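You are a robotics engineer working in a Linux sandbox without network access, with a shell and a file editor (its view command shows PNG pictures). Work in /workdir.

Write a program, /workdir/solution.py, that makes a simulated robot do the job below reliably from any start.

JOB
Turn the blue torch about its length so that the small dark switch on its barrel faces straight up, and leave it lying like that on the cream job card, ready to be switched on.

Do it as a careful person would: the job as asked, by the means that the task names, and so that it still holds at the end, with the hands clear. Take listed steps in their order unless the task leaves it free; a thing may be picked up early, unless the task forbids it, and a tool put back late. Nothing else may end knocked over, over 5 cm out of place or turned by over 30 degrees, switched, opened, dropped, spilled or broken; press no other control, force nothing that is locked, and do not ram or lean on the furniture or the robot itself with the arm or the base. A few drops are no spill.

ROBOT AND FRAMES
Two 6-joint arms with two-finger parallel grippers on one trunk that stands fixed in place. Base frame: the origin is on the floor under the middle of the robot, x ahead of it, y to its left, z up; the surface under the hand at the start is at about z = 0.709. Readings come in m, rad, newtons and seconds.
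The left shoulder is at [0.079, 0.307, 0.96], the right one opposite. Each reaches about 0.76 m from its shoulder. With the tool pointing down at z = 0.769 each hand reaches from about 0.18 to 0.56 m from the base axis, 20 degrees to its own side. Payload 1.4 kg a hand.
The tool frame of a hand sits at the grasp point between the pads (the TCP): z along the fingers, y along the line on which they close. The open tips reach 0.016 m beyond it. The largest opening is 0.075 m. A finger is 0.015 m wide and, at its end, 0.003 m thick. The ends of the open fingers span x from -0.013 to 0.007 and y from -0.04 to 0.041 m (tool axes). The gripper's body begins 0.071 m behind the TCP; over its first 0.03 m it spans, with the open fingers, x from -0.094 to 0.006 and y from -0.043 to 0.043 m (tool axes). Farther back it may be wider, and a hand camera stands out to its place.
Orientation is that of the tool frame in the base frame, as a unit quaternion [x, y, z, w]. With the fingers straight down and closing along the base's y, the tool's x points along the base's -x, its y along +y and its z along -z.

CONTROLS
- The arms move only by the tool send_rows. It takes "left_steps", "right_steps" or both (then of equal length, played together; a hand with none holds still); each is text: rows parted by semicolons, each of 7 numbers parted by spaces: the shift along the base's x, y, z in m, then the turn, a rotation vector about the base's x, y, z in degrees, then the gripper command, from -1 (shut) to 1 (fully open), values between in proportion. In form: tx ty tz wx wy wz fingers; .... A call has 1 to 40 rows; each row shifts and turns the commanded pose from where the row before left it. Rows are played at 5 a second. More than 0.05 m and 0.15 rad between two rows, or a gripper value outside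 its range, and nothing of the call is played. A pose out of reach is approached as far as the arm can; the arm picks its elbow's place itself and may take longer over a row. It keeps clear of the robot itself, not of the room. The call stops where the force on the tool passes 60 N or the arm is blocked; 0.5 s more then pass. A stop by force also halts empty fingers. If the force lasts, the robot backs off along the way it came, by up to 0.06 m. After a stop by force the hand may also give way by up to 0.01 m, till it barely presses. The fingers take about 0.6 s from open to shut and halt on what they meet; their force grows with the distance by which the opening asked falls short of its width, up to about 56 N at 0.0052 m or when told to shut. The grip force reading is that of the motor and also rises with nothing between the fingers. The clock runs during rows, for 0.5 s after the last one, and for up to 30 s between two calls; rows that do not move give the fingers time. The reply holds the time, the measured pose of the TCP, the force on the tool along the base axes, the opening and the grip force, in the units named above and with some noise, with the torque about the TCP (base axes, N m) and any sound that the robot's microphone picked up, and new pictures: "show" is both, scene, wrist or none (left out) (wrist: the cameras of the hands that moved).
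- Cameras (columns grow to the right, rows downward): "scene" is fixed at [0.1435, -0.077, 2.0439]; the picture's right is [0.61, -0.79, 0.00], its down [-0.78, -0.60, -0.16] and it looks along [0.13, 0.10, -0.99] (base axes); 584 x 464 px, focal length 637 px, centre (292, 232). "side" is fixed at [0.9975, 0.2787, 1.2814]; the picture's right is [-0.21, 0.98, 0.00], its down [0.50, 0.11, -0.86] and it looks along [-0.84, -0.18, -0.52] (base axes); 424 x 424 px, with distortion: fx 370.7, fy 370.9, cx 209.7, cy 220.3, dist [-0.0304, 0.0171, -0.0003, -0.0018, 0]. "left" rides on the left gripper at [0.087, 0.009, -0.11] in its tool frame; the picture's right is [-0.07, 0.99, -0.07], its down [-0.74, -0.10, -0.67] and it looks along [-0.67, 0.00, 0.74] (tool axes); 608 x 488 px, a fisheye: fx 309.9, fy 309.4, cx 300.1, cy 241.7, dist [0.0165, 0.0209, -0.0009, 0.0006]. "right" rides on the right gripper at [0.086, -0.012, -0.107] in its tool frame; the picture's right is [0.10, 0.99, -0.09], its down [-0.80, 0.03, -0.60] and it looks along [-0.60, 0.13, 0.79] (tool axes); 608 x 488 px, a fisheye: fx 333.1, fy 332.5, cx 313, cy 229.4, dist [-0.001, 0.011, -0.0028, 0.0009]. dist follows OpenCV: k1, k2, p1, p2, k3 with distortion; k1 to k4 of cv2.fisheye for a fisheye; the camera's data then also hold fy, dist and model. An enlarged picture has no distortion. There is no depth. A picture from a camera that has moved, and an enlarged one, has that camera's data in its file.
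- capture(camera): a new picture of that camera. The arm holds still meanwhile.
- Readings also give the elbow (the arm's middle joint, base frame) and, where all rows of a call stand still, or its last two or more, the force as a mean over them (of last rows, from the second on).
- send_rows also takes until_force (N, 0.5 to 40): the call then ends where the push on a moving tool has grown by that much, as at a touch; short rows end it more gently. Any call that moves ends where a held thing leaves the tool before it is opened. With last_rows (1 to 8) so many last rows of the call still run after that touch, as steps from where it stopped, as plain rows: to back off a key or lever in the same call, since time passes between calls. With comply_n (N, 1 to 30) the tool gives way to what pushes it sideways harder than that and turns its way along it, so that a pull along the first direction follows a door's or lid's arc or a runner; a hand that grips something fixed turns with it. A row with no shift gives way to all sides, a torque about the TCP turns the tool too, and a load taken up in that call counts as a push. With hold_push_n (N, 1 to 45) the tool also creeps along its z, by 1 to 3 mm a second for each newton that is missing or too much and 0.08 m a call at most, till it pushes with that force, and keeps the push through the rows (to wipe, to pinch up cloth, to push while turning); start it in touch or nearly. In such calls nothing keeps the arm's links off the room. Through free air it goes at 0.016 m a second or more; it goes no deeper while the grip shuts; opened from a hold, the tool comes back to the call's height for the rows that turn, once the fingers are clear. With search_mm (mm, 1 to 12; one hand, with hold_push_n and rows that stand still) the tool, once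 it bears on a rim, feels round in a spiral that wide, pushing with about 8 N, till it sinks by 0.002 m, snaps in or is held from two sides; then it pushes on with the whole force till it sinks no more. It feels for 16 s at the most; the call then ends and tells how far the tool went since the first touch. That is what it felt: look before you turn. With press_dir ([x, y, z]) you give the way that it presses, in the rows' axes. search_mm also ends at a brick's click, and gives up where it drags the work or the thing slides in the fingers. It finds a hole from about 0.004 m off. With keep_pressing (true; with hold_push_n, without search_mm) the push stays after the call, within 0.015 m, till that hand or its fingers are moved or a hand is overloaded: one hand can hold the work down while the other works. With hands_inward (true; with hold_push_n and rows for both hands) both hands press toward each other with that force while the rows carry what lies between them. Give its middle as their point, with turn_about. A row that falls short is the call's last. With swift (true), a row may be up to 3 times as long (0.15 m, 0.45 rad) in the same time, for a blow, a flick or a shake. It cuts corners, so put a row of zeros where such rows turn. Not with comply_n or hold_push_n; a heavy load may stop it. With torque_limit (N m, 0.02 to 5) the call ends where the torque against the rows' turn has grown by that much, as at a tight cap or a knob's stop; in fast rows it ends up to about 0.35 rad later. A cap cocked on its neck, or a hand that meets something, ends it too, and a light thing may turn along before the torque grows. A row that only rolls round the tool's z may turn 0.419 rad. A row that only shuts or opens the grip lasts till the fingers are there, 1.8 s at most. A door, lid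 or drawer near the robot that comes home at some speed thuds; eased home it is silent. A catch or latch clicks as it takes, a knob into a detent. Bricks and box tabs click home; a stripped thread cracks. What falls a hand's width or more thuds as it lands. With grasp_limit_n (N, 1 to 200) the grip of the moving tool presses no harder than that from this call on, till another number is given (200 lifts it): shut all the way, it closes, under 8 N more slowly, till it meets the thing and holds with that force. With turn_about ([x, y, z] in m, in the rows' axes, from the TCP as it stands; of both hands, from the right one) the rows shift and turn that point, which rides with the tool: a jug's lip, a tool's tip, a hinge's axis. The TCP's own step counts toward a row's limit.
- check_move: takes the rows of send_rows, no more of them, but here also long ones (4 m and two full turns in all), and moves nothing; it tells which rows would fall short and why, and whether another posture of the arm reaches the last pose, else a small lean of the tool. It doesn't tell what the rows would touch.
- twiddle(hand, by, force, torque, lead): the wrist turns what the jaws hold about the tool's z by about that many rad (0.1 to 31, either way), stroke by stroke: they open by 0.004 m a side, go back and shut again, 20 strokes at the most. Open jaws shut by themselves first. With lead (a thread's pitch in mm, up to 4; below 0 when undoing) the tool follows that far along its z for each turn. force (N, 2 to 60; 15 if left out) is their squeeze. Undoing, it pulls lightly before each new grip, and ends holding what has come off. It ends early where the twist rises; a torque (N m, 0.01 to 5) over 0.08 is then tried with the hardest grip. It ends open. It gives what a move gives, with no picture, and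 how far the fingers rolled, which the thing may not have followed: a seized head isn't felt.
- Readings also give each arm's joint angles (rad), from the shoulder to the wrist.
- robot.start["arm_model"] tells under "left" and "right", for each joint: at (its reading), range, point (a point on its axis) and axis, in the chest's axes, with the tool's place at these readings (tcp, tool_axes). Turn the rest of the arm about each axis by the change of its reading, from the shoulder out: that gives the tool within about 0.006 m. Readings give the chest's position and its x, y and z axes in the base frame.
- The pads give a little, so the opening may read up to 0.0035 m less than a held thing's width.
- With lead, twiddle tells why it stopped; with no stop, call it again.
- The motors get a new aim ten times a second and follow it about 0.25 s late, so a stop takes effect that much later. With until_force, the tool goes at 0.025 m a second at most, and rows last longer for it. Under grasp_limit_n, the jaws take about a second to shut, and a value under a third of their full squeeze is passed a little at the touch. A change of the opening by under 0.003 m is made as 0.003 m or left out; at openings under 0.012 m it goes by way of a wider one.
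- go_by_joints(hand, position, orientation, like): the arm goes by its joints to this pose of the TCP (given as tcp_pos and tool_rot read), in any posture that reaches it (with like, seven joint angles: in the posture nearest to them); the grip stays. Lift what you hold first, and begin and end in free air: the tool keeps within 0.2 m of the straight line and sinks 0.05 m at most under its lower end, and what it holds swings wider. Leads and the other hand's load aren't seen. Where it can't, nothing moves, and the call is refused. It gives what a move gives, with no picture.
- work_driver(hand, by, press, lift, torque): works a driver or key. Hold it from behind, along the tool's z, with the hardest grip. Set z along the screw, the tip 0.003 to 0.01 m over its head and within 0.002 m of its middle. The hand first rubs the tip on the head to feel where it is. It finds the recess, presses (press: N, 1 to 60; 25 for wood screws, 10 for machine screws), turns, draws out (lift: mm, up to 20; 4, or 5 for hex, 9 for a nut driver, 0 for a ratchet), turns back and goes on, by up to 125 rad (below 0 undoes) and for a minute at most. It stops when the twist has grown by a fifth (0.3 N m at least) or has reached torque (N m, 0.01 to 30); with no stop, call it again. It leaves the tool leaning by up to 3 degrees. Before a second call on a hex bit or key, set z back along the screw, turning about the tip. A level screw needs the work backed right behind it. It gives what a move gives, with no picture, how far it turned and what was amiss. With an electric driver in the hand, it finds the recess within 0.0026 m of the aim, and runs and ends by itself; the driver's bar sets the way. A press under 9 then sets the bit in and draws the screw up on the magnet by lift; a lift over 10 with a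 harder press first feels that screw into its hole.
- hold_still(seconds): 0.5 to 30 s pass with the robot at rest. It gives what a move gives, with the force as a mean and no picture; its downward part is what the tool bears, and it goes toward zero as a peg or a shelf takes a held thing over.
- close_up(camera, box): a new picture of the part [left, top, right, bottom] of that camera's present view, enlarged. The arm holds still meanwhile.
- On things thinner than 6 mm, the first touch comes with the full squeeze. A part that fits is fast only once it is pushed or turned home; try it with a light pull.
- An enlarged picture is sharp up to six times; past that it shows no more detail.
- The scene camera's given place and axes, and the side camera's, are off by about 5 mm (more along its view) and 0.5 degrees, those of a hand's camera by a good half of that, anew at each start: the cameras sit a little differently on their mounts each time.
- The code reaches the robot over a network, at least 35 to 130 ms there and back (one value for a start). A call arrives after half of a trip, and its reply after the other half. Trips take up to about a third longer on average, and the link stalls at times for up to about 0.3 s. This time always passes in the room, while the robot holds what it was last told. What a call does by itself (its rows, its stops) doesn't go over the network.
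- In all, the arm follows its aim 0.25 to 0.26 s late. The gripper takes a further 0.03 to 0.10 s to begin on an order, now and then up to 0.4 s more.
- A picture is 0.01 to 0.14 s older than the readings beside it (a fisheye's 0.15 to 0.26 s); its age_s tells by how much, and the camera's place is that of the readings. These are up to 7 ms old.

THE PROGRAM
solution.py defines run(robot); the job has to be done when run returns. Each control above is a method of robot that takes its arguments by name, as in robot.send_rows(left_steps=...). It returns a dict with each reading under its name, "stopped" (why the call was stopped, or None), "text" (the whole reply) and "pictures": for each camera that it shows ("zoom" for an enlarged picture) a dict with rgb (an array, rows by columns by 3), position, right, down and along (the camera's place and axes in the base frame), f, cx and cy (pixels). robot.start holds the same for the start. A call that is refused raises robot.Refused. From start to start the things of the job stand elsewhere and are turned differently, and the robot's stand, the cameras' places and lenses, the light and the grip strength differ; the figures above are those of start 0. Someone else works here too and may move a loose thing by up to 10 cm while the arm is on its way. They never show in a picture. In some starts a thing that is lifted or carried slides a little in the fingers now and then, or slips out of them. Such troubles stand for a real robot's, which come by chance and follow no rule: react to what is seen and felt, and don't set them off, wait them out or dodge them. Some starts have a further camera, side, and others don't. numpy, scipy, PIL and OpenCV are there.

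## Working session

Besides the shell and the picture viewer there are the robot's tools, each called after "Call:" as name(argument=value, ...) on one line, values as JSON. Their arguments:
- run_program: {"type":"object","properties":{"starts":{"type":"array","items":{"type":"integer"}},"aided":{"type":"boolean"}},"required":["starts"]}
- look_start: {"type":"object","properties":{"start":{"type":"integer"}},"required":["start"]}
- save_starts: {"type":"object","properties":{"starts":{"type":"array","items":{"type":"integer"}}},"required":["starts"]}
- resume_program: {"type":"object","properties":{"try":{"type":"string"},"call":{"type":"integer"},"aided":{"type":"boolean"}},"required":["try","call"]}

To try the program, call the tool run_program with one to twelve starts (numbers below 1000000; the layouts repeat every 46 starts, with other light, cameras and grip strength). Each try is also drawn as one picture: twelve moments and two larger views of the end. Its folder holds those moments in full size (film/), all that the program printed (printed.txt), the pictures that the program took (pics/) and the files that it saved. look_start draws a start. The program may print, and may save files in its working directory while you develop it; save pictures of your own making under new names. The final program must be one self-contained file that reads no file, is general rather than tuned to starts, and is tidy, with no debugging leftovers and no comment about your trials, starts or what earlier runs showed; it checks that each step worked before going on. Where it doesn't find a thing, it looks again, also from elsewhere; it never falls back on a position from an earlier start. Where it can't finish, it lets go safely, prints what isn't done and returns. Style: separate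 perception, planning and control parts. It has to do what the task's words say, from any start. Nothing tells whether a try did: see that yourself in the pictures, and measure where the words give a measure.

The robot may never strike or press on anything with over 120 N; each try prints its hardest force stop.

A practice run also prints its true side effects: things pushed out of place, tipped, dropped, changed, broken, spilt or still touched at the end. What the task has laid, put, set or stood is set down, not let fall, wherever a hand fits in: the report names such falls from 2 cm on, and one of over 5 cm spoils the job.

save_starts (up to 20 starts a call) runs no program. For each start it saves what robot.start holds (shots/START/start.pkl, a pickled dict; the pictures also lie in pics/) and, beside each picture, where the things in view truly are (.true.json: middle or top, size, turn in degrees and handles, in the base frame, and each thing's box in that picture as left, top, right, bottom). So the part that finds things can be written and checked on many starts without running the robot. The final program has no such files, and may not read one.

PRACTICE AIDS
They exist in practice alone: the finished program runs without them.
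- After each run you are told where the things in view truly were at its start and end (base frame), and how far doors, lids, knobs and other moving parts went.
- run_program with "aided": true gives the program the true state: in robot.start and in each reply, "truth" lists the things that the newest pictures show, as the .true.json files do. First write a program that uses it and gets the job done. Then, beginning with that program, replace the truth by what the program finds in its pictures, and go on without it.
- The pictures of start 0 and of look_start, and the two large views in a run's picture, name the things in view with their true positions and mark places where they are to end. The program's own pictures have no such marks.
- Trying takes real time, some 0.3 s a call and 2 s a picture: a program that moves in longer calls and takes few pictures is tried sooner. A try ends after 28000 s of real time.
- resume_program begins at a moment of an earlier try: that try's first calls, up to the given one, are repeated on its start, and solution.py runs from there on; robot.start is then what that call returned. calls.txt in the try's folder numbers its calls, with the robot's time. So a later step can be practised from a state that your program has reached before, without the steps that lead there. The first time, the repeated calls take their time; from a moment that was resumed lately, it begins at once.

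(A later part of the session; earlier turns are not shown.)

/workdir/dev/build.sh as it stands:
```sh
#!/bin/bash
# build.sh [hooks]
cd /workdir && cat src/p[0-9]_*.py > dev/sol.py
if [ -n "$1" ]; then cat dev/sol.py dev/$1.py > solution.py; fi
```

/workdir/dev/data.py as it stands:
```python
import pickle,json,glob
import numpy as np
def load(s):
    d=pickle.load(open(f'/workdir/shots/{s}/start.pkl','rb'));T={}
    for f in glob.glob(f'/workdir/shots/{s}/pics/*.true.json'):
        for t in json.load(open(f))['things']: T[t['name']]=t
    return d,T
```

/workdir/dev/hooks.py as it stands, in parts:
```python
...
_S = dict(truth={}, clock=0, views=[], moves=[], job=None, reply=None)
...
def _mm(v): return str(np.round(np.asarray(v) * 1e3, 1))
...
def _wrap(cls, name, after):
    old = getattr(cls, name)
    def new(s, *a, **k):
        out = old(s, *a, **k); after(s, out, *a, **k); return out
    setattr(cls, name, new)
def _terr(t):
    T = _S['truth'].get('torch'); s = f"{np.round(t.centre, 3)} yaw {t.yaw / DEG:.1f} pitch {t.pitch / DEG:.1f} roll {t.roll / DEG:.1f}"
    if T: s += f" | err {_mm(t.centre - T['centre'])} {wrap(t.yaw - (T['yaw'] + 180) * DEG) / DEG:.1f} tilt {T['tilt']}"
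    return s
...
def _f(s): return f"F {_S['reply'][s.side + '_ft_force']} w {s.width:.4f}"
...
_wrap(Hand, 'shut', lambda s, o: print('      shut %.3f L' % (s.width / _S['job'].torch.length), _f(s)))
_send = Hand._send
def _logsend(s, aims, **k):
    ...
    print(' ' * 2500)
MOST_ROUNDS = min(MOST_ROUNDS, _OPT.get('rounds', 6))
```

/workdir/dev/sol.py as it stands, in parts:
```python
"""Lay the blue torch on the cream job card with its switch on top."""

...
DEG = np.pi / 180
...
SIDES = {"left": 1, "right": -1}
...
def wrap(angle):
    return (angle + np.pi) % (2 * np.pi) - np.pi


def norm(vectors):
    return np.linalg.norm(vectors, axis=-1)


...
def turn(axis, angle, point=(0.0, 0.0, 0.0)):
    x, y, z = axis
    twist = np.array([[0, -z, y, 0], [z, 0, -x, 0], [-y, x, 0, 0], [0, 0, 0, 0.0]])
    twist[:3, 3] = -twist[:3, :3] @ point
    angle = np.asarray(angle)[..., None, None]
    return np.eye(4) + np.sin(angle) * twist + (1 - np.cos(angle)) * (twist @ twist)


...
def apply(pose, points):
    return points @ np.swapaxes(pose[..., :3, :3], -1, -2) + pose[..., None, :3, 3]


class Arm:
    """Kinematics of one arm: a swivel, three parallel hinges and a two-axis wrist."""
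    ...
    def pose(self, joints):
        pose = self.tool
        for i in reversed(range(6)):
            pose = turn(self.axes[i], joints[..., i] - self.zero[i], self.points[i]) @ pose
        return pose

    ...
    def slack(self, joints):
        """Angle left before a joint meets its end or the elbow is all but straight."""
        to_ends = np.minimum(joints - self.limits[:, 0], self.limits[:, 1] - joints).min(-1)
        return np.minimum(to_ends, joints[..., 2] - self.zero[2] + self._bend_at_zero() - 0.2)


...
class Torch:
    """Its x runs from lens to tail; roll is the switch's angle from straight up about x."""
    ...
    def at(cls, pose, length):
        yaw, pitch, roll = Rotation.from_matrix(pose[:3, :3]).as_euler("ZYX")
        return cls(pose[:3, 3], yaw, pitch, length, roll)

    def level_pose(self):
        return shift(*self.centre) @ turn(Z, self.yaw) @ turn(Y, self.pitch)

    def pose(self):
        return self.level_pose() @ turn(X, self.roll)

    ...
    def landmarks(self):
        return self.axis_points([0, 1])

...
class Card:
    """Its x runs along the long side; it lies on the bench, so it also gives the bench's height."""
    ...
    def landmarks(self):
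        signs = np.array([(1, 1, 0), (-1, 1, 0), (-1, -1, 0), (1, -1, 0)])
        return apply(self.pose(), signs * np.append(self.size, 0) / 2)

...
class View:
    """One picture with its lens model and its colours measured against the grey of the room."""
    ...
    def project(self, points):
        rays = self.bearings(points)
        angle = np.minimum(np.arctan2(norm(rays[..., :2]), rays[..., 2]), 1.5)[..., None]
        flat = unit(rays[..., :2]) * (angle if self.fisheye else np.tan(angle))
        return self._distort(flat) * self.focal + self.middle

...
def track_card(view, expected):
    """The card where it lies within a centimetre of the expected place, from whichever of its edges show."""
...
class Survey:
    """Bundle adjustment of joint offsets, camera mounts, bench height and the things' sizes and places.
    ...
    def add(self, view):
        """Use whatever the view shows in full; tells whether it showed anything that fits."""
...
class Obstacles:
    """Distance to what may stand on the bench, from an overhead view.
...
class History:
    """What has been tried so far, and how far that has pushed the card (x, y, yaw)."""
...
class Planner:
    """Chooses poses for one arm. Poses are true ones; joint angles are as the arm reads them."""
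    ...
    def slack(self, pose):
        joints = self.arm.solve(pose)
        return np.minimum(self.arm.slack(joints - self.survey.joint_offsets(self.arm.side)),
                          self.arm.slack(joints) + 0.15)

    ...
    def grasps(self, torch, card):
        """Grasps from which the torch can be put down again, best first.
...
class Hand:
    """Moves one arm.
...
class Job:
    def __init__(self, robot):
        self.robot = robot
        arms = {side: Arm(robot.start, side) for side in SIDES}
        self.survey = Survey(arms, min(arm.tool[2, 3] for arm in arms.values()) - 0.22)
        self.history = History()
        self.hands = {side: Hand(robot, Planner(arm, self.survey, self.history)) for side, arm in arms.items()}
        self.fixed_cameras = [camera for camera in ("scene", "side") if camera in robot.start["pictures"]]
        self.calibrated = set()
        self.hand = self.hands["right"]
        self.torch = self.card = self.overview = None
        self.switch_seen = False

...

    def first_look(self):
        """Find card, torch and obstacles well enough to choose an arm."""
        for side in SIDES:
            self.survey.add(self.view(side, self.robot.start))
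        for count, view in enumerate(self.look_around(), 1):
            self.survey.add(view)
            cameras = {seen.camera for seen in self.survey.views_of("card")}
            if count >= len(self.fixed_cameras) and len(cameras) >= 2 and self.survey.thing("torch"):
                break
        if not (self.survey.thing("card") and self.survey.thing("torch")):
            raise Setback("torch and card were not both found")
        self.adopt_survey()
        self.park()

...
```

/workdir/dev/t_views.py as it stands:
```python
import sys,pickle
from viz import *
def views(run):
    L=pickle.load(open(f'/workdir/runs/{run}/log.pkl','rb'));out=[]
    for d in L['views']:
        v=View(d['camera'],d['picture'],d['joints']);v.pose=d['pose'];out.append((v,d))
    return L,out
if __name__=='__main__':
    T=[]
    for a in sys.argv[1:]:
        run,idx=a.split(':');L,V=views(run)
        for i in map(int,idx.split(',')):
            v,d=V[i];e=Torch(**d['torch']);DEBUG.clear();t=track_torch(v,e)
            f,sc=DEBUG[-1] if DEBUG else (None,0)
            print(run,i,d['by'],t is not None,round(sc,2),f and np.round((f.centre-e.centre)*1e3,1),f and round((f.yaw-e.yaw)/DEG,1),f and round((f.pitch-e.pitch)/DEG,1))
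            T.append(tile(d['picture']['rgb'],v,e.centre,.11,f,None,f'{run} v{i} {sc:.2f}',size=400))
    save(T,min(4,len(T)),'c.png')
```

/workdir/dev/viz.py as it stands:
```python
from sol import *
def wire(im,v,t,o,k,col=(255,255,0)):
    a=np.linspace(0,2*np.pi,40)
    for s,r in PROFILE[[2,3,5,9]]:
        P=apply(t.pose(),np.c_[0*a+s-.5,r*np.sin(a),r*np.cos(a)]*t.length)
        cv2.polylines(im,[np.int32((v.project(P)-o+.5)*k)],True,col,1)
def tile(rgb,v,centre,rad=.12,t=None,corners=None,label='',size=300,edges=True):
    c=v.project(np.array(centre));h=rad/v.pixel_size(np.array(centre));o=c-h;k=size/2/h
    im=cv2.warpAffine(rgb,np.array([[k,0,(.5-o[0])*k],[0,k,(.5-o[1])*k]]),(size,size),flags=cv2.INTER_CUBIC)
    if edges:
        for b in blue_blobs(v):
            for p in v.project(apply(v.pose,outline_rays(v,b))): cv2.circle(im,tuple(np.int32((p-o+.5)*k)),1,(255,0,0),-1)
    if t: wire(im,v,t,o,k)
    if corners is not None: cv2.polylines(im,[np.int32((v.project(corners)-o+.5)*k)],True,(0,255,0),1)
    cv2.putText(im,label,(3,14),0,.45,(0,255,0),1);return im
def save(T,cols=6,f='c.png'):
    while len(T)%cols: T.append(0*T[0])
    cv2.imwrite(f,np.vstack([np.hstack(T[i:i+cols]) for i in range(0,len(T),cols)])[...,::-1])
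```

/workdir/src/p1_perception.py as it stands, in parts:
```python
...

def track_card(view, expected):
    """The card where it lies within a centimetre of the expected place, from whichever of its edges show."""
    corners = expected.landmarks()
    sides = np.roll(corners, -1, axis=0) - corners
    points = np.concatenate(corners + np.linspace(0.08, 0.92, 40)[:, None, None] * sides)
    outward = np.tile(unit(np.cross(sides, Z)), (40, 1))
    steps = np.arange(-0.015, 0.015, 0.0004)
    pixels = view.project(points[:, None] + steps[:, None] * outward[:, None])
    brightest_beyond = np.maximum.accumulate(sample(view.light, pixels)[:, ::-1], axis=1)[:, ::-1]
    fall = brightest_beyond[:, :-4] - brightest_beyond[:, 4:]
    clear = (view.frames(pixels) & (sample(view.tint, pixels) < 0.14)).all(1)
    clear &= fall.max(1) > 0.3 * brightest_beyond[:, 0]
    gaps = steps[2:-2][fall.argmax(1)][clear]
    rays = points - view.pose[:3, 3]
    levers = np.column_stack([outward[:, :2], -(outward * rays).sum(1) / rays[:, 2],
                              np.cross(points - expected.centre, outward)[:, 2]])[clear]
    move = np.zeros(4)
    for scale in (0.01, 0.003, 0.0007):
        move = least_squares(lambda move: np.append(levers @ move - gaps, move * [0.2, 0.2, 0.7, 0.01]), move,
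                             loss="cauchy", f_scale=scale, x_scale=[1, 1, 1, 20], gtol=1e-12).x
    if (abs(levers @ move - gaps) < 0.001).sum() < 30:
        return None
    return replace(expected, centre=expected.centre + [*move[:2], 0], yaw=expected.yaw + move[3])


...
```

View /workdir/start0/pics/000_scene.png

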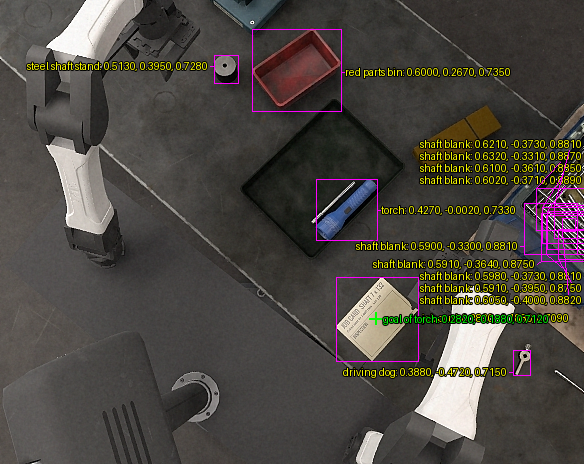

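```bash
cd /workdir/dev && cat > t_plan.py <<'EOF'
import sys,time
from sol import *
from data import load
from multiprocessing import Pool
def one(s):
    d,T=load(s);t=T['torch'];c=T['job card']
    arms={h:Arm(d,h) for h in SIDES};sv=Survey(arms,c['centre'][2]);L=t['size'][0]/1.012
    card=Card(np.array(c['centre']),c['yaw']*DEG,np.array(c['size'][:2]))
    to=Torch(np.array(t['centre'])-[0,0,.002],(t['yaw']+180)*DEG,3*DEG,L,(18-t['tilt'])*DEG)
    t0=time.time();ob=Obstacles(View('scene',d['pictures']['scene']),card,to);line_=f'{s:2d}'
    H=(ob.field==0).sum(2)-1;im=cv2.applyColorMap(np.uint8(np.sqrt(H/27)*255),cv2.COLORMAP_VIRIDIS);im=cv2.resize(im,None,fx=2,fy=2,interpolation=0)
    px=lambda P:np.int32((P-ob.corner)[:,1::-1]/ob.CELL*2)
    cv2.polylines(im,[px(card.landmarks())],True,(255,255,255));cv2.polylines(im,[px(to.landmarks())],True,(255,255,255),2)
    hist=History();PP={h:Planner(arms[h],sv,hist) for h in SIDES};cal=set();nch=0
    for P in PP.values():P.obstacles=ob
    for k in range(6):
        B=[]
        for h,P in PP.items():
            gs=P.grasps(to,card)
            if gs:B.append((gs[0].cost+2*(h not in cal),h,P,gs[0]))
        if not B: line_+=' NONE';break
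        _,h,P,G_=min(B);cal.add(h);g=G_.pose;hold=turn(X,-to.roll)@g;pl=G_.onward;e=Torch.at(pl.pose,L);G=to.level_pose()@g;H_=pl.pose@hold
        line_+=f" |{h[0]} {G_.cost:4.1f} p{np.arcsin(g[0,2])/DEG:.0f}{'f' if g[0,0]>0 else ''} l{G_.lean/DEG:.0f} sw{wrap(e.yaw-to.yaw)/DEG:.0f} o{norm((e.centre-card.centre)[:2])*1e3:.0f} sl{P.slack(H_):.2f} r{e.roll/DEG:.0f}"
        hist.laid_down=True
        cv2.polylines(im,[px(e.landmarks())],True,(0,0,255) if pl.edge is None else (0,255,0),1)
        to=e
        if pl.edge is not None:
            line_+=f" E{pl.edge}";nch+=1;hist.chocks[h,pl.edge]+=1
            to=replace(e,roll=np.sign(e.roll)*18*DEG,pitch=3*DEG)
            if nch==2:break
    im=im[::-1,::-1].copy();cv2.putText(im,str(s),(3,14),0,.5,(255,255,255))
    return line_+f' t{time.time()-t0:.0f}',im
if __name__=='__main__':
    with Pool(4) as p:R=p.map(one,range(36))
    for l,_ in R:print(l)
    O=[i for _,i in R]
    cv2.imwrite('c.png',np.vstack([np.hstack(O[i:i+6]) for i in range(0,36,6)]))
EOF
nproc; OMP_NUM_THREADS=1 python t_plan.py
```

```text
2
 0 |r 32.6 p2 l0 sw-30 o6 sl0.67 r18 |r  4.5 p-10 l18 sw-2 o28 sl0.81 r2 E3 |r  4.6 p-10 l18 sw0 o28 sl0.81 r2 E3 t3
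 1 |r 44.3 p18 l0 sw-20 o6 sl1.18 r-90 |r 32.4 p18 l-18 sw0 o6 sl1.01 r-54 |r 20.4 p18 l-18 sw0 o6 sl0.93 r-18 |r  3.9 p18 l-18 sw-6 o28 sl1.06 r2 E1 |r  4.1 p18 l18 sw0 o28 sl1.06 r2 E1 t8
 2 |r 32.7 p18 l0 sw20 o17 sl0.68 r18 |r  5.6 p18 l18 sw-63 o27 sl0.85 r2 E3 |r  5.6 p18 l18 sw0 o27 sl0.85 r2 E3 t4
 3 |r 32.8 p18 l0 sw60 o15 sl0.79 r18 |r  3.5 p18 l18 sw1 o25 sl0.75 r2 E1 |r  3.8 p18 l18 sw0 o25 sl0.75 r2 E1 t5
 4 |r 32.6 p18 l0 sw10 o15 sl0.64 r18 |r  3.5 p18 l18 sw6 o25 sl0.63 r-2 E3 |r  3.9 p14 l-18 sw0 o25 sl0.70 r-2 E3 t3
 5 |l 32.5 p18 l0 sw-60 o7 sl0.71 r18 |l  4.3 p18 l18 sw3 o34 sl0.81 r-2 E1 |l  4.7 p22 l-18 sw0 o34 sl0.93 r-2 E1 t4
 6 |l 32.7 p18 l0 sw-60 o7 sl0.74 r18 |l  4.1 p18 l18 sw5 o29 sl0.81 r-2 E3 |l  4.3 p18 l-18 sw0 o29 sl0.81 r-2 E3 t5
 7 |r 32.4 p18 l0 sw20 o6 sl0.70 r18 |r  3.6 p18 l18 sw-1 o26 sl0.64 r-2 E3 |r  4.0 p14 l-18 sw0 o26 sl0.72 r-2 E3 t4
 8 |r 33.6 p18 l0 sw70 o25 sl1.16 r18 |r  3.9 p18 l18 sw-5 o37 sl1.11 r2 E1 |r  4.2 p18 l18 sw0 o37 sl1.11 r2 E1 t5
 9 |r 32.3 p18 l0 sw20 o6 sl0.82 r18 |r  3.9 p18 l18 sw9 o28 sl0.75 r-2 E1 |r  4.2 p18 l-18 sw0 o28 sl0.75 r-2 E1 t4
10 |l 32.4 p22 l0 sw-20 o7 sl0.49 r18 |l  4.5 p38 l18 sw-7 o30 sl1.18 r2 E3 |l  4.6 p30 l18 sw0 o30 sl0.99 r2 E3 t4
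11 |l 32.7 p18 l0 sw40 o7 sl0.44 r18 |r  3.4 p18 l18 sw0 o24 sl1.23 r2 E1 |r  3.7 p18 l18 sw0 o24 sl1.23 r2 E1 t5
12 |r 32.6 p18 l0 sw70 o6 sl0.97 r18 |r  3.6 p18 l18 sw-2 o26 sl1.06 r2 E3 |r  3.9 p18 l18 sw0 o26 sl1.06 r2 E3 t5
13 |l 34.7 p46 l18 sw0 o7 sl0.39 r-18 |r  4.6 p30 l-18 sw-8 o32 sl0.84 r2 E3 |r  4.7 p18 l18 sw0 o35 sl0.54 r2 E3 t2
14 |l 36.8 p50 l18 sw20 o8 sl0.61 r-18 |l  5.9 p50 l-18 sw-97 o28 sl0.34 r-2 E3 |l 21.1 p42 l18 sw0 o8 sl0.41 r-18 |l 21.1 p42 l18 sw0 o8 sl0.41 r-18 |l 21.1 p42 l18 sw0 o8 sl0.41 r-18 |l 21.1 p42 l18 sw0 o8 sl0.41 r-18 t4
15 |r 32.5 p26 l0 sw30 o7 sl1.07 r18 |r  4.1 p18 l18 sw-1 o30 sl1.00 r2 E1 |r  4.4 p18 l18 sw0 o30 sl1.00 r2 E1 t5
16 |r 32.9 p2 l0 sw60 o7 sl0.75 r18 |r  3.7 p18 l18 sw0 o28 sl0.49 r-2 E1 |r  4.4 p-10 l-18 sw0 o26 sl0.93 r-2 E1 t3
17 |r 32.5 p6 l0 sw-20 o6 sl0.74 r18 |r  4.1 p2 l18 sw2 o30 sl0.74 r-2 E1 |r  4.4 p6 l-18 sw-68 o30 sl0.28 r2 E3 t2
18 |l 32.5 p18 l0 sw-50 o6 sl0.96 r18 |l  4.9 p10 l18 sw-1 o26 sl0.81 r2 E1 |l  4.0 p10 l18 sw0 o26 sl0.81 r2 E1 t5
19 |r 33.2 p46 l0 sw30 o16 sl1.22 r18 |r  4.3 p30 l18 sw6 o30 sl0.84 r2 E3 |r  4.6 p30 l18 sw0 o30 sl0.84 r2 E3 t2
20 |l 37.2 p54 l18 sw-20 o7 sl1.29 r-18 |l  4.7 p38 l-18 sw-6 o32 sl0.54 r2 E1 |l  5.0 p38 l18 sw0 o32 sl0.54 r2 E1 t2
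21 |l 32.4 p14 l0 sw-10 o7 sl0.72 r18 |r  4.3 p10 l18 sw1 o31 sl0.94 r-2 E3 |l  4.3 p10 l-18 sw0 o31 sl0.65 r-2 E3 t3
22 |l 33.1 p38 l0 sw-60 o15 sl0.28 r18 |l  4.0 p38 l18 sw-1 o27 sl0.28 r2 E3 |l  4.3 p38 l18 sw0 o27 sl0.28 r2 E3 t3
23 |r 33.6 p46 l0 sw-50 o6 sl0.76 r18 |r  4.0 p30 l18 sw-2 o27 sl0.43 r-2 E3 |r  4.4 p42 l-18 sw0 o27 sl0.82 r-2 E3 t2
24 |l 32.3 p18 l0 sw10 o6 sl0.78 r18 |l  4.1 p34 l18 sw8 o28 sl0.95 r-2 E1 |l  4.1 p18 l-18 sw0 o28 sl0.71 r-2 E1 t5
25 |r 34.6 p-6 l0 sw70 o25 sl0.56 r18 |r  3.7 p18 l18 sw19 o28 sl0.31 r-2 E1 |r 20.8 p18 l18 sw0 o7 sl0.54 r-18 |r 20.8 p18 l18 sw0 o7 sl0.54 r-18 |r 20.8 p18 l18 sw0 o7 sl0.54 r-18 |r 20.8 p18 l18 sw0 o7 sl0.54 r-18 t5
26 |r 44.4 p26 l0 sw-20 o6 sl0.84 r-90 |r 32.8 p38 l-18 sw0 o6 sl1.16 r-54 |r 20.8 p38 l-18 sw0 o6 sl1.12 r-18 |r  4.5 p38 l-18 sw-3 o30 sl0.98 r-2 E3 |r  4.7 p34 l-18 sw0 o30 sl1.03 r-2 E3 t4
27 |l 32.5 p18 l0 sw-60 o6 sl0.76 r18 |l  3.6 p18 l18 sw1 o26 sl0.89 r-2 E1 |l  3.9 p18 l-18 sw0 o26 sl0.89 r-2 E1 t6
28 |l 33.0 p34 l0 sw0 o17 sl0.49 r18 |l  5.5 p50 l18 sw15 o28 sl0.41 r-2 E3 |l  4.4 p26 l-18 sw-68 o28 sl0.44 r2 E1 t3
29 |l 32.3 p18 l0 sw-20 o7 sl0.67 r18 |l  4.3 p26 l18 sw-1 o30 sl0.98 r-2 E3 |l  4.4 p18 l-18 sw0 o30 sl0.74 r-2 E3 t2
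30 |l 36.5 p54 l18 sw-60 o7 sl0.78 r-18 |l  8.0 p54 l-18 sw1 o28 sl0.64 r2 E3 |l  4.7 p46 l18 sw0 o31 sl0.50 r2 E3 t2
31 |l 32.6 p22 l0 sw-60 o7 sl0.61 r18 |l  4.0 p18 l18 sw3 o29 sl0.59 r-2 E3 |l  4.3 p18 l-18 sw0 o29 sl0.59 r-2 E3 t5
32 |l 32.4 p10 l0 sw-10 o7 sl0.72 r18 |r  4.3 p6 l18 sw-5 o30 sl0.92 r2 E3 |r  4.6 p10 l18 sw0 o30 sl0.96 r2 E3 t3
33 |r 33.6 p50 l0 sw-60 o7 sl0.62 r18 |r  4.1 p42 l18 sw-1 o26 sl0.36 r2 E1 |r  4.4 p38 l18 sw68 o26 sl0.34 r-2 E3 t2
34 |l 32.7 p18 l0 sw-60 o7 sl0.86 r18 |l  3.5 p18 l18 sw1 o25 sl0.97 r-2 E1 |l  3.8 p18 l-18 sw0 o25 sl0.97 r-2 E1 t6
35 |r 32.8 p42 l0 sw10 o6 sl0.28 r18 |r 19.4 p50 l18 sw-1 o26 sl0.80 r-2 E1 |r  4.3 p38 l-18 sw-68 o26 sl0.41 r2 E3 t2
```

```bash
cd /workdir/dev && ls ../runs | tr '\n' ' '; cat > t_card.py <<'EOF'
import sys
from t_views import *
rng=np.random.default_rng(0)
for run in sys.argv[1:]:
    L,V=views(run);R=[]
    for i,(v,d) in enumerate(V):
        if v.camera not in SIDES or d['by'] in('calibrate','first_look') or not d['card'] or 'job card' not in d['truth']: continue
        T=d['truth']['job card'];c=Card(**d['card'])
        yaw=c.yaw+wrap(2*(T['yaw']*DEG-c.yaw))/2
        true=Card(np.append(T['centre'][:2],c.centre[2]),yaw,c.size)
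        e=replace(true,centre=true.centre+[*rng.uniform(-.006,.006,2),0],yaw=yaw+rng.uniform(-3,3)*DEG)
        a=track_card(v,e);b=track_card(v,true)
        R.append([i,*( ((a.centre-true.centre)[:2]*1e3).tolist()+[(a.yaw-yaw)/DEG] if a else [np.nan]*3),*(((b.centre-true.centre)[:2]*1e3).tolist()+[(b.yaw-yaw)/DEG] if b else [np.nan]*3)])
    R=np.array(R);np.set_printoptions(precision=1,suppress=True,linewidth=200)
    print(run,len(R),'none',np.isnan(R[:,1]).sum(),'median',np.nanmedian(R[:,1:],0),'p90',np.nanpercentile(abs(R[:,1:]-np.nanmedian(R[:,1:],0)),90,axis=0),'max',np.nanmax(abs(R[:,1:]-np.nanmedian(R[:,1:],0)),0))
EOF
OMP_NUM_THREADS=1 python t_card.py 020_start2 020_start7 017_start2 017_start5 017_start7 016_start4 019_start0
```

```text
003_start1 003_start3 004_start21 004_start3 004_start32 005_start21 006_start21 007_start21 008_start0 008_start21 008_start3 009_start3 010_start3 011_start1 011_start20 011_start30 012_start14 012_start20 012_start30 013_start20 013_start30 014_start20 014_start30 015_start14 015_start20 015_start26 015_start30 016_start4 017_start2 017_start5 017_start7 018_start4 019_start0 019_start4 020_start2 020_start7 020_start2 185 none 47 median [-0.7 -3.7 -0.8 -0.2 -4.  -0.8] p90 [18.3  3.5  0.6  0.1  2.2  0.6] max [24.1 17.   1.1 15.6  4.6  1.1]
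020_start7 186 none 26 median [-13.2   0.4  -0.3 -13.6   0.7  -0.3] p90 [16.3  2.3  0.5  1.1  1.7  0.5] max [18.9  5.5  1.  13.7  2.6  0.8]
017_start2 12 none 0 median [ 1.5 -2.1 -1.  -0.2 -2.6 -1. ] p90 [21.3  2.2  0.2  0.2  2.9  0.2] max [22.7  3.   0.3  0.2  3.1  0.3]
017_start5 11 none 0 median [ 1.2  1.2 -0.3  1.2  1.3 -0.3] p90 [2.2 1.7 0.3 1.5 1.5 0.3] max [3.  1.9 0.4 2.9 2.  0.4]
017_start7 12 none 0 median [-13.5   0.1  -0.1 -13.8   0.6  -0. ] p90 [3.6 1.7 0.2 2.7 1.7 0.2] max [17.1  2.   0.4  4.2  2.1  0.4]
016_start4 104 none 3 median [1.4 2.3 0.3 1.3 2.3 0.3] p90 [1.6 1.4 0.5 1.5 1.4 0.5] max [2.6 2.1 0.7 2.6 1.8 0.7]
019_start0 79 none 4 median [-1.2 -0.5  0.5 -0.1 -0.6  0.5] p90 [14.3  1.4  5.4 13.1  1.6  0.2] max [17.7  5.8  7.2 14.2  5.7  3.6]
```

```bash
cd /workdir/dev && cat > t_card2.py <<'EOF'
import sys
from t_views import *
rng=np.random.default_rng(0);O=[]
for run in sys.argv[1:]:
    L,V=views(run);n=0;m=0
    for i,(v,d) in enumerate(V):
        if v.camera not in SIDES or d['by'] in('calibrate','first_look') or not d['card'] or 'job card' not in d['truth']: continue
        T=d['truth']['job card'];c=Card(**d['card'])
        yaw=c.yaw+wrap(2*(T['yaw']*DEG-c.yaw))/2
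        true=Card(np.append(T['centre'][:2],c.centre[2]),yaw,c.size)
        e=replace(true,centre=true.centre+[*rng.uniform(-.006,.006,2),0],yaw=yaw+rng.uniform(-3,3)*DEG)
        a=track_card(v,e)
        bad=a and norm(a.centre-true.centre)>.012
        if (bad and n<2) or (not a and m<1):
            n+=bool(bad);m+=not a
            im=d['picture']['rgb'][...,::-1].copy()
            for k,col in((e,(255,0,0)),(a,(0,0,255))):
                if k:
                    C=k.landmarks();P=np.concatenate([np.linspace(C[j],C[(j+1)%4],20) for j in range(4)]);cv2.polylines(im,[np.int32(v.project(P))],True,col)
            cv2.putText(im,f'{run} {i} {d["by"]}',(3,14),0,.5,(0,255,0));O.append(im)
while len(O)%3:O.append(O[0]*0)
cv2.imwrite('c.png',np.vstack([np.hstack(O[i:i+3]) for i in range(0,len(O),3)]))
EOF
OMP_NUM_THREADS=1 python t_card2.py 020_start2 019_start0
```

```text
(no output)
```

View /workdir/dev/c.png

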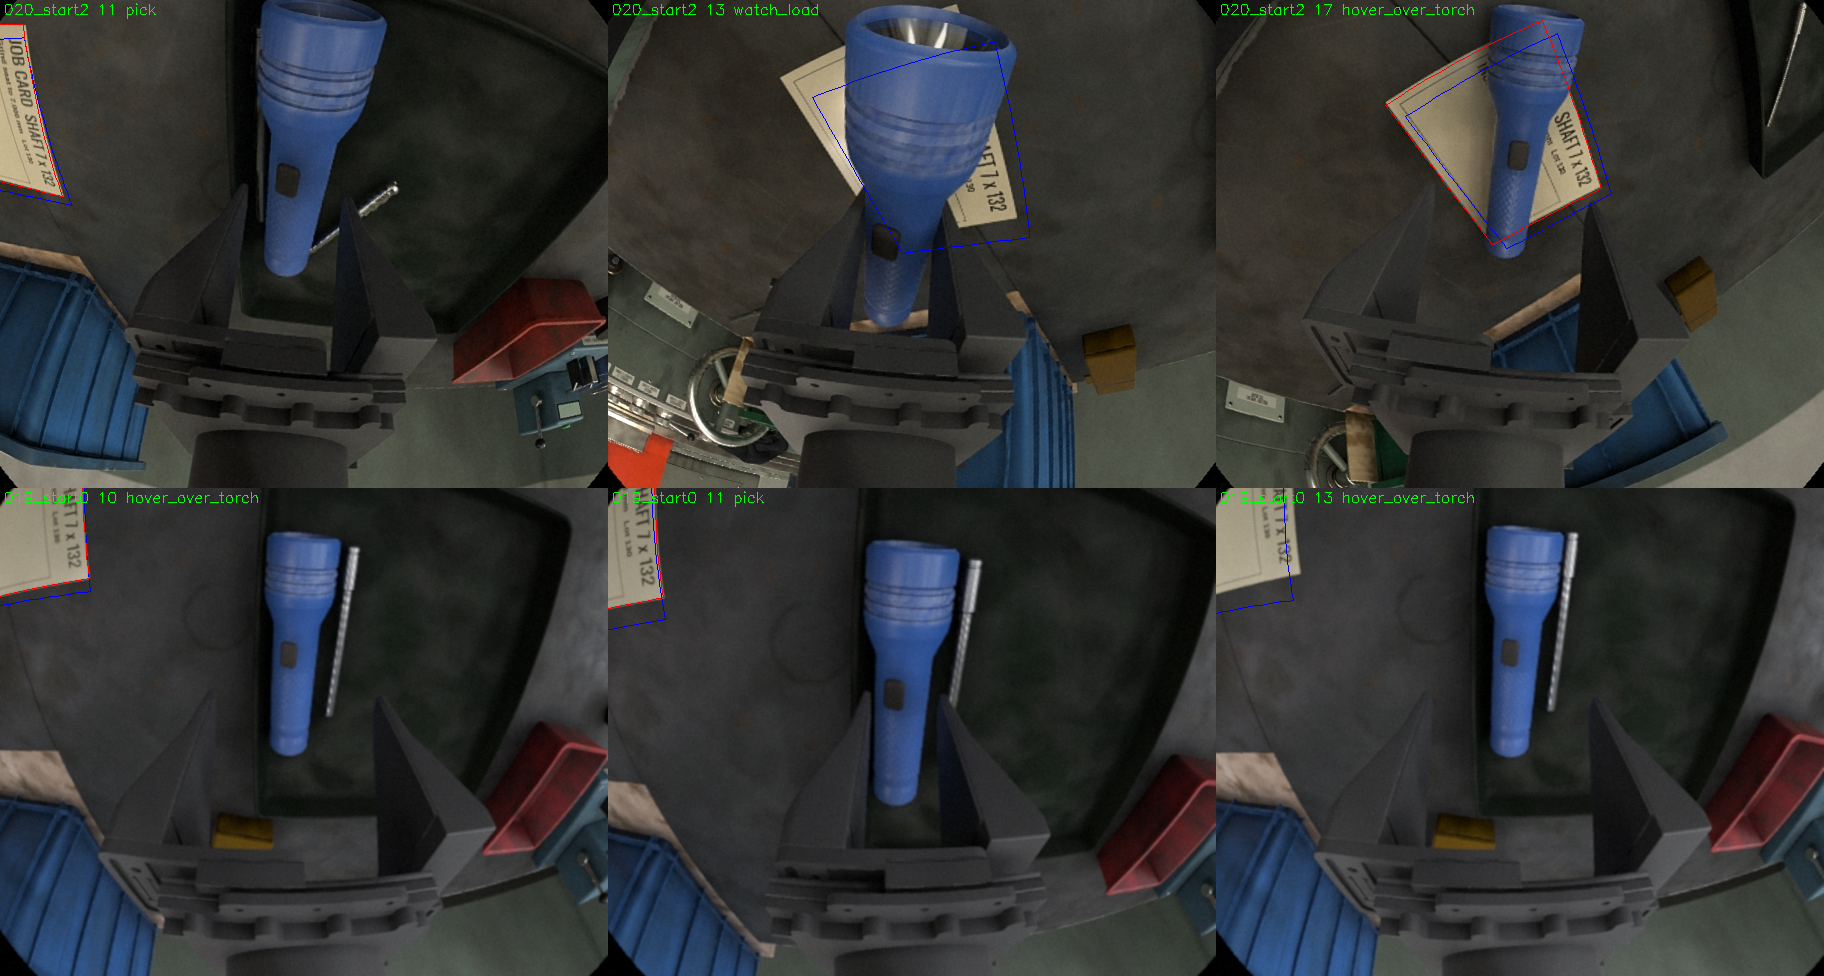

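```bash
cd /workdir/dev && python - <<'EOF'
s=open('t_card.py').read()
s=s.replace("L,V=views(run);R=[]","L,V=views(run);R=[];off=None").replace("true=Card(np.append(T['centre'][:2],c.centre[2]),yaw,c.size)","off=c.centre[:2]-T['centre'][:2] if off is None else off\n        true=Card(np.append(T['centre'][:2]+off,c.centre[2]),yaw,c.size)")
open('t_card.py','w').write(s)
EOF
OMP_NUM_THREADS=1 python t_card.py 020_start2 020_start7 017_start2 017_start5 017_start7 016_start4 019_start0 015_start14 015_start26 015_start30
```

```text
020_start2 185 none 0 median [-0.9 -0.9 -0.7 -0.9 -0.8 -0.7] p90 [1.6 2.2 0.6 1.5 2.2 0.6] max [ 4.4 15.9  1.2  3.2  4.2  1.1]
020_start7 186 none 0 median [-1.  -0.  -0.3 -1.  -0.1 -0.3] p90 [1.6 2.5 0.5 1.5 2.6 0.5] max [ 3.8 19.4  0.9  3.5 16.3  1. ]
017_start2 12 none 0 median [-1.5  0.4 -1.  -1.1  0.4 -1. ] p90 [2.  1.9 0.3 1.7 1.9 0.3] max [2.3 3.3 0.3 2.5 2.9 0.3]
017_start5 11 none 0 median [ 0.4  0.7 -0.3  0.1  0.5 -0.3] p90 [1.5 1.8 0.3 1.6 1.8 0.3] max [3.  2.1 0.4 3.1 1.8 0.3]
017_start7 12 none 0 median [-1.1  0.3 -0.1 -1.   0.2 -0.1] p90 [2.1 1.7 0.3 2.1 1.7 0.4] max [3.8 1.9 0.4 4.  2.1 0.4]
016_start4 104 none 3 median [-0.4 -0.2  0.3 -0.3 -0.2  0.3] p90 [1.6 1.4 0.5 1.5 1.4 0.6] max [2.4 2.2 0.7 2.5 1.8 0.8]
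019_start0 79 none 0 median [1.3 0.6 0.4 1.2 0.6 0.4] p90 [13.7  1.9  0.3 13.   1.5  0.3] max [18.4  4.9  0.9 14.   4.9  0.9]
015_start14 10 none 4 median [-1.3 -1.6 -0.6 -1.2 -1.9 -0.7] p90 [4.5 4.2 0.5 4.5 4.  0.4] max [6.2 6.  0.5 5.8 5.5 0.5]
015_start26 21 none 0 median [-0.9 -0.9 -0.3 -1.2 -1.  -0.3] p90 [3.2 1.9 0.9 3.2 2.2 0.8] max [5.  3.4 1.  7.  2.9 0.9]
015_start30 27 none 15 median [-1.5 -0.3 -0.5 -0.6 -1.4 -0.5] p90 [6.6 3.9 3.5 3.4 3.  3.6] max [7.7 6.4 3.9 6.9 4.7 4. ]
```

```bash
cd /workdir/dev && python - <<'EOF'
s=open('t_card2.py').read()
s=s.replace("n=0;m=0","n=0;m=0;off=None").replace("true=Card(np.append(T['centre'][:2],c.centre[2]),yaw,c.size)","off=c.centre[:2]-T['centre'][:2] if off is None else off\n        true=Card(np.append(T['centre'][:2]+off,c.centre[2]),yaw,c.size)").replace("O.append(im)\n","O.append(cv2.resize(im,None,fx=.7,fy=.7,interpolation=cv2.INTER_AREA))\n")
open('t_card2.py','w').write(s)
EOF
OMP_NUM_THREADS=1 python t_card2.py 020_start2 020_start7 019_start0 015_start30
```

```text
(no output)
```

View /workdir/dev/c.png

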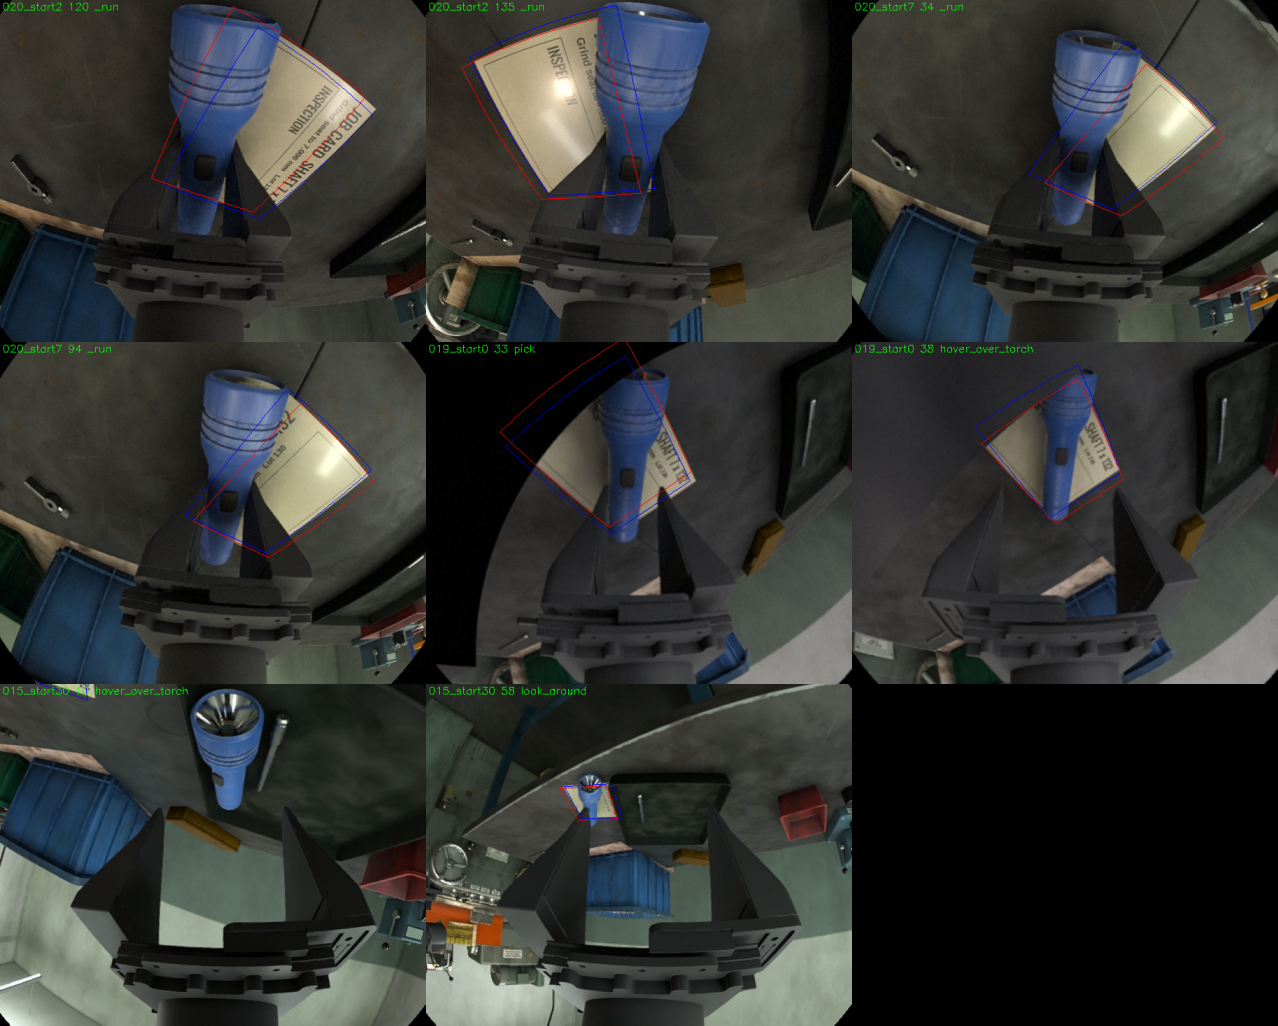

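```bash
cd /workdir && python - <<'EOF'
p='src/p1_perception.py';s=open(p).read()
old=s[s.index("    move = np.zeros(4)\n    for scale in (0.01, 0.003, 0.0007):"):s.index("    return replace(expected, centre=expected.centre + [*move[:2], 0]")]
new='''    move = consensus(levers, gaps, np.array([0.1, 0.1, 0.7, 0.005]))
    if move is None:
        return None
'''
s=s.replace(old,new)
s=s.replace('''def track_card(view, expected):''','''def consensus(levers, gaps, damping, tolerance=0.0008, least=30):
    """The move for which levers @ move matches most gaps. A hidden edge makes a gap too small, but none too large."""
    def solve(rows):
        weights = np.swapaxes(levers[rows], -1, -2)
        return np.linalg.solve(weights @ levers[rows] + np.diag(damping ** 2), weights @ gaps[rows, None])[..., 0]

    if len(gaps) < least:
        return None
    errors = gaps - solve(np.random.default_rng(0).integers(len(gaps), size=(500, 4))) @ levers.T
    agree = abs(errors) < tolerance
    best = agree[np.argmax(agree.sum(1) - (errors > 2 * tolerance).sum(1))]
    return solve(best) if best.sum() >= least else None


def track_card(view, expected):''')
open(p,'w').write(s)
EOF
cd dev && ./build.sh && OMP_NUM_THREADS=1 python t_card.py 020_start2 020_start7 017_start2 017_start5 017_start7 016_start4 019_start0 015_start14 015_start26 015_start30
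```

```text
020_start2 185 none 0 median [-0.9 -0.9 -0.7 -0.9 -0.8 -0.7] p90 [1.6 2.1 0.6 1.5 2.2 0.6] max [3.3 4.8 1.2 3.5 4.3 1.1]
020_start7 186 none 0 median [-1.   0.1 -0.3 -1.   0.1 -0.4] p90 [1.4 1.7 0.5 1.3 1.7 0.5] max [3.7 3.4 0.9 3.4 3.7 1. ]
017_start2 12 none 0 median [-1.5  0.3 -0.9 -1.2  0.4 -1. ] p90 [2.  1.9 0.3 1.7 1.9 0.3] max [2.1 3.3 0.4 2.4 3.  0.3]
017_start5 11 none 0 median [-0.1  0.7 -0.3  0.1  0.5 -0.3] p90 [1.7 1.9 0.3 1.6 1.8 0.2] max [3.4 2.1 0.4 3.1 1.8 0.3]
017_start7 12 none 0 median [-1.1  0.3 -0.1 -1.   0.2 -0.1] p90 [2.1 1.5 0.3 2.1 1.6 0.4] max [3.6 1.9 0.3 3.7 1.9 0.4]
016_start4 104 none 3 median [-0.4 -0.2  0.3 -0.3 -0.2  0.3] p90 [1.6 1.4 0.5 1.5 1.4 0.5] max [2.5 2.2 0.7 2.5 1.8 0.7]
019_start0 79 none 0 median [1.2 0.8 0.4 1.  0.7 0.4] p90 [16.6  2.2  0.3 13.9  1.7  0.2] max [18.5  4.7  0.8 14.3  4.8  0.8]
015_start14 10 none 4 median [-1.3 -1.6 -0.6 -1.2 -1.9 -0.7] p90 [4.1 6.5 0.5 4.1 6.2 0.4] max [5.4 7.1 0.6 5.3 7.1 0.4]
015_start26 21 none 0 median [-0.9 -0.9 -0.3 -1.2 -0.9 -0.3] p90 [4.3 2.1 0.9 2.4 2.2 0.8] max [8.5 3.3 1.  4.8 2.8 1.6]
015_start30 27 none 15 median [-1.4 -0.3 -0.5 -0.8 -1.2 -0.5] p90 [4.3 4.9 3.6 1.9 2.8 3.8] max [4.8 5.2 3.9 5.6 5.7 4.2]
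```

```bash
cd /workdir && python - <<'EOF'
p='src/p1_perception.py';s=open(p).read()
s=s.replace('''    errors = gaps - solve(np.random.default_rng(0).integers(len(gaps), size=(500, 4))) @ levers.T
    agree = abs(errors) < tolerance
    best = agree[np.argmax(agree.sum(1) - (errors > 2 * tolerance).sum(1))]
''','''    guesses = solve(np.random.default_rng(0).integers(len(gaps), size=(500, 4))) @ levers.T
    agree = abs(gaps - guesses) < tolerance
    best = agree[np.argmax(agree.sum(1) - (gaps > guesses + 2 * tolerance).sum(1) - abs(guesses).max(1) / tolerance)]
''').replace("The move for which levers @ move matches most gaps.","A small move for which levers @ move matches most gaps.")
open(p,'w').write(s)
EOF
cd dev && ./build.sh && OMP_NUM_THREADS=1 python t_card.py 020_start2 019_start0 015_start14 015_start26 015_start30
python - <<'EOF'
s=open('hooks.py').read()
s=s.replace("_OPT.get('rounds', 6)","_OPT.get('rounds', 99)")
s=s.replace("_send = Hand._send",'''_wrap(Job, 'choose_placement', lambda s, o, h, ht: print(f"  place edge {o[0].edge} cost {o[0].cost:.1f}", _terr(Torch.at(o[0].pose, s.torch.length)).split('|')[0]))
_wrap(Hand, 'drag', lambda s, o, a, b, p: print('      drag', _mm(apply(s.pose - b, p[None])[0]), _f(s), 'tilt', _S['truth'].get('torch', {}).get('tilt', '')))
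_wrap(Hand, 'relax', lambda s, o: print('      relax', _f(s), 'tilt', _S['truth'].get('torch', {}).get('tilt', '')))
_send = Hand._send''')
open('hooks.py','w').write(s)
EOF
./build.sh hooks
```

```text
020_start2 185 none 0 median [-0.9 -0.9 -0.7 -0.9 -0.8 -0.7] p90 [1.6 2.1 0.6 1.5 2.2 0.6] max [3.3 4.8 1.2 3.5 4.3 1.1]
019_start0 79 none 1 median [0.7 0.8 0.4 0.1 0.8 0.4] p90 [15.4  2.2  0.3  6.5  1.4  0.3] max [20.6  4.8  0.9 13.2  4.7  0.8]
015_start14 10 none 3 median [-1.9 -2.  -0.6 -1.2 -1.9 -0.7] p90 [3.7 5.8 0.5 4.1 6.2 0.4] max [6.  7.  0.6 5.3 7.1 0.4]
015_start26 21 none 0 median [-1.3 -0.8 -0.3 -1.2 -0.9 -0.3] p90 [2.6 2.  0.8 2.4 2.2 0.8] max [8.5 3.1 1.  4.8 2.8 1.6]
015_start30 27 none 15 median [-1.1 -0.7 -0.4 -0.6 -1.2 -0.5] p90 [4.4 2.5 3.9 1.3 2.8 3.8] max [5.1 3.8 4.1 1.8 3.  4.2]
```

Call:
run_program(starts=[7,2], aided=true)

```text
start 7: the program ran to its end; ended at 183 s after 118 calls; force stops 0; side effects: none; picture: runs/021_start7/film.png
truly, at the start (base frame, m): torch middle [0.375, 0.02, 0.724], turned -171.0 degrees; job card middle [0.342, -0.179, 0.703], turned 174.0 degrees; shaft blank middle [0.583, -0.206, 0.865], turned 172.0 degrees; shaft blank middle [0.597, -0.227, 0.865], turned -17.0 degrees; shaft blank middle [0.596, -0.258, 0.865], turned -18.0 degrees; shaft blank middle [0.597, -0.194, 0.871], turned 169.0 degrees; shaft blank middle [0.603, -0.237, 0.871], turned -14.0 degrees; shaft blank middle [0.607, -0.234, 0.878], turned -10.0 degrees; shaft blank middle [0.602, -0.277, 0.865], turned -19.0 degrees; shaft blank middle [0.609, -0.263, 0.872], turned -16.0 degrees; shaft blank middle [0.615, -0.225, 0.875], turned -8.0 degrees; shaft blank middle [0.625, -0.236, 0.871], turned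 -11.0 degrees; shaft blank middle [0.617, -0.294, 0.865], turned -24.0 degrees; shaft blank middle [0.624, -0.252, 0.865], turned -21.0 degrees; shaft blank middle [0.639, -0.229, 0.868], turned -17.0 degrees; shaft blank middle [0.638, -0.196, 0.877], turned 175.0 degrees
truly, at the end (base frame, m): torch middle [0.345, -0.151, 0.725], turned 141.0 degrees; job card middle [0.341, -0.18, 0.703], turned 174.0 degrees; driving dog middle [0.45, -0.379, 0.709], turned -118.0 degrees; dog thumb screw middle [0.467, -0.347, 0.709], turned to 0.0 degrees (shut 0.0, open 810.0); red parts bin middle [0.496, 0.316, 0.727], turned -178.0 degrees; shaft blank middle [0.596, -0.258, 0.865], turned -18.0 degrees; shaft blank middle [0.602, -0.277, 0.865], turned -19.0 degrees; steel shaft stand middle [0.515, 0.424, 0.722], turned 165.0 degrees; shaft blank middle [0.609, -0.263, 0.872], turned -16.0 degrees; shaft blank middle [0.583, -0.206, 0.865], turned 172.0 degrees; shaft blank middle [0.617, -0.294, 0.865], turned -24.0 degrees; shaft blank middle [0.597, -0.227, 0.865], turned -17.0 degrees; shaft blank middle [0.603, -0.237, 0.871], turned -14.0 degrees; shaft blank middle [0.607, -0.234, 0.878], turned -10.0 degrees; dark green tray middle [0.4, 0.146, 0.717], turned -176.0 degrees; shaft blank middle [0.597, -0.194, 0.871], turned 169.0 degrees
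truly, parts that move: dog thumb screw turns from 0 (shut) to 810 (open) degrees: 0 at the start, 0 to 0 on the way, 0 at the end; dog screw stem slides from 0 (shut) to 3 (open) mm: -0 at the start, -0 to -0 on the way, -0 at the end; yellow gauge case lid turns from 0 (shut) to 110 (open) degrees: -0 at the start, -0 to -0 on the way, -0 at the end

start 2: the program ran to its end; ended at 186 s after 115 calls; force stops 0; side effects: none; picture: runs/021_start2/film.png
truly, at the start (base frame, m): torch middle [0.334, 0.064, 0.797], turned -177.0 degrees; job card middle [0.336, -0.182, 0.769], turned -6.0 degrees; shaft blank middle [0.329, 0.04, 0.777], turned -84.0 degrees; master shaft middle [0.402, 0.099, 0.777], turned 65.0 degrees; dark green tray middle [0.366, 0.146, 0.784], turned -175.0 degrees; shaft blank middle [0.581, -0.238, 0.955], turned -180.0 degrees; shaft blank middle [0.588, -0.275, 0.948], turned -6.0 degrees; shaft blank middle [0.597, -0.283, 0.955], turned -3.0 degrees; shaft blank middle [0.601, -0.28, 0.963], turned 1.0 degrees; shaft blank middle [0.608, -0.268, 0.959], turned 3.0 degrees; shaft blank middle [0.593, -0.308, 0.948], turned -7.0 degrees; shaft blank middle [0.626, -0.232, 0.961], turned -174.0 degrees; driving dog middle [0.445, -0.401, 0.775], turned -154.0 degrees; shaft blank middle [0.621, -0.278, 0.954], turned 0.0 degrees; shaft blank middle [0.609, -0.31, 0.955], turned -5.0 degrees; shaft blank middle [0.604, -0.327, 0.948], turned -8.0 degrees
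truly, at the end (base frame, m): torch middle [0.346, -0.209, 0.794], turned -152.0 degrees; job card middle [0.337, -0.178, 0.769], turned -6.0 degrees; driving dog middle [0.445, -0.401, 0.775], turned -154.0 degrees; steel shaft stand middle [0.445, 0.524, 0.791], turned -146.0 degrees; dog thumb screw middle [0.48, -0.383, 0.775], turned to 0.0 degrees (shut 0.0, open 810.0); red parts bin middle [0.499, 0.373, 0.797], turned -171.0 degrees; dark green tray middle [0.366, 0.146, 0.784], turned -175.0 degrees; shaft blank middle [0.593, -0.308, 0.948], turned -7.0 degrees; shaft blank middle [0.588, -0.275, 0.948], turned -6.0 degrees; shaft blank middle [0.581, -0.238, 0.955], turned -180.0 degrees; shaft blank middle [0.604, -0.327, 0.948], turned -8.0 degrees; shaft blank middle [0.597, -0.283, 0.955], turned -3.0 degrees; shaft blank middle [0.601, -0.28, 0.963], turned 1.0 degrees; shaft blank middle [0.609, -0.31, 0.955], turned -5.0 degrees; shaft blank middle [0.483, -0.557, 0.773], turned -171.0 degrees; shaft blank middle [0.608, -0.268, 0.959], turned 3.0 degrees
truly, parts that move: dog thumb screw turns from 0 (shut) to 810 (open) degrees: 0 at the start, 0 to 0 on the way, 0 at the end; dog screw stem slides from -1 (shut) to 3 (open) mm: -0 at the start, -0 to -0 on the way, -0 at the end
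```

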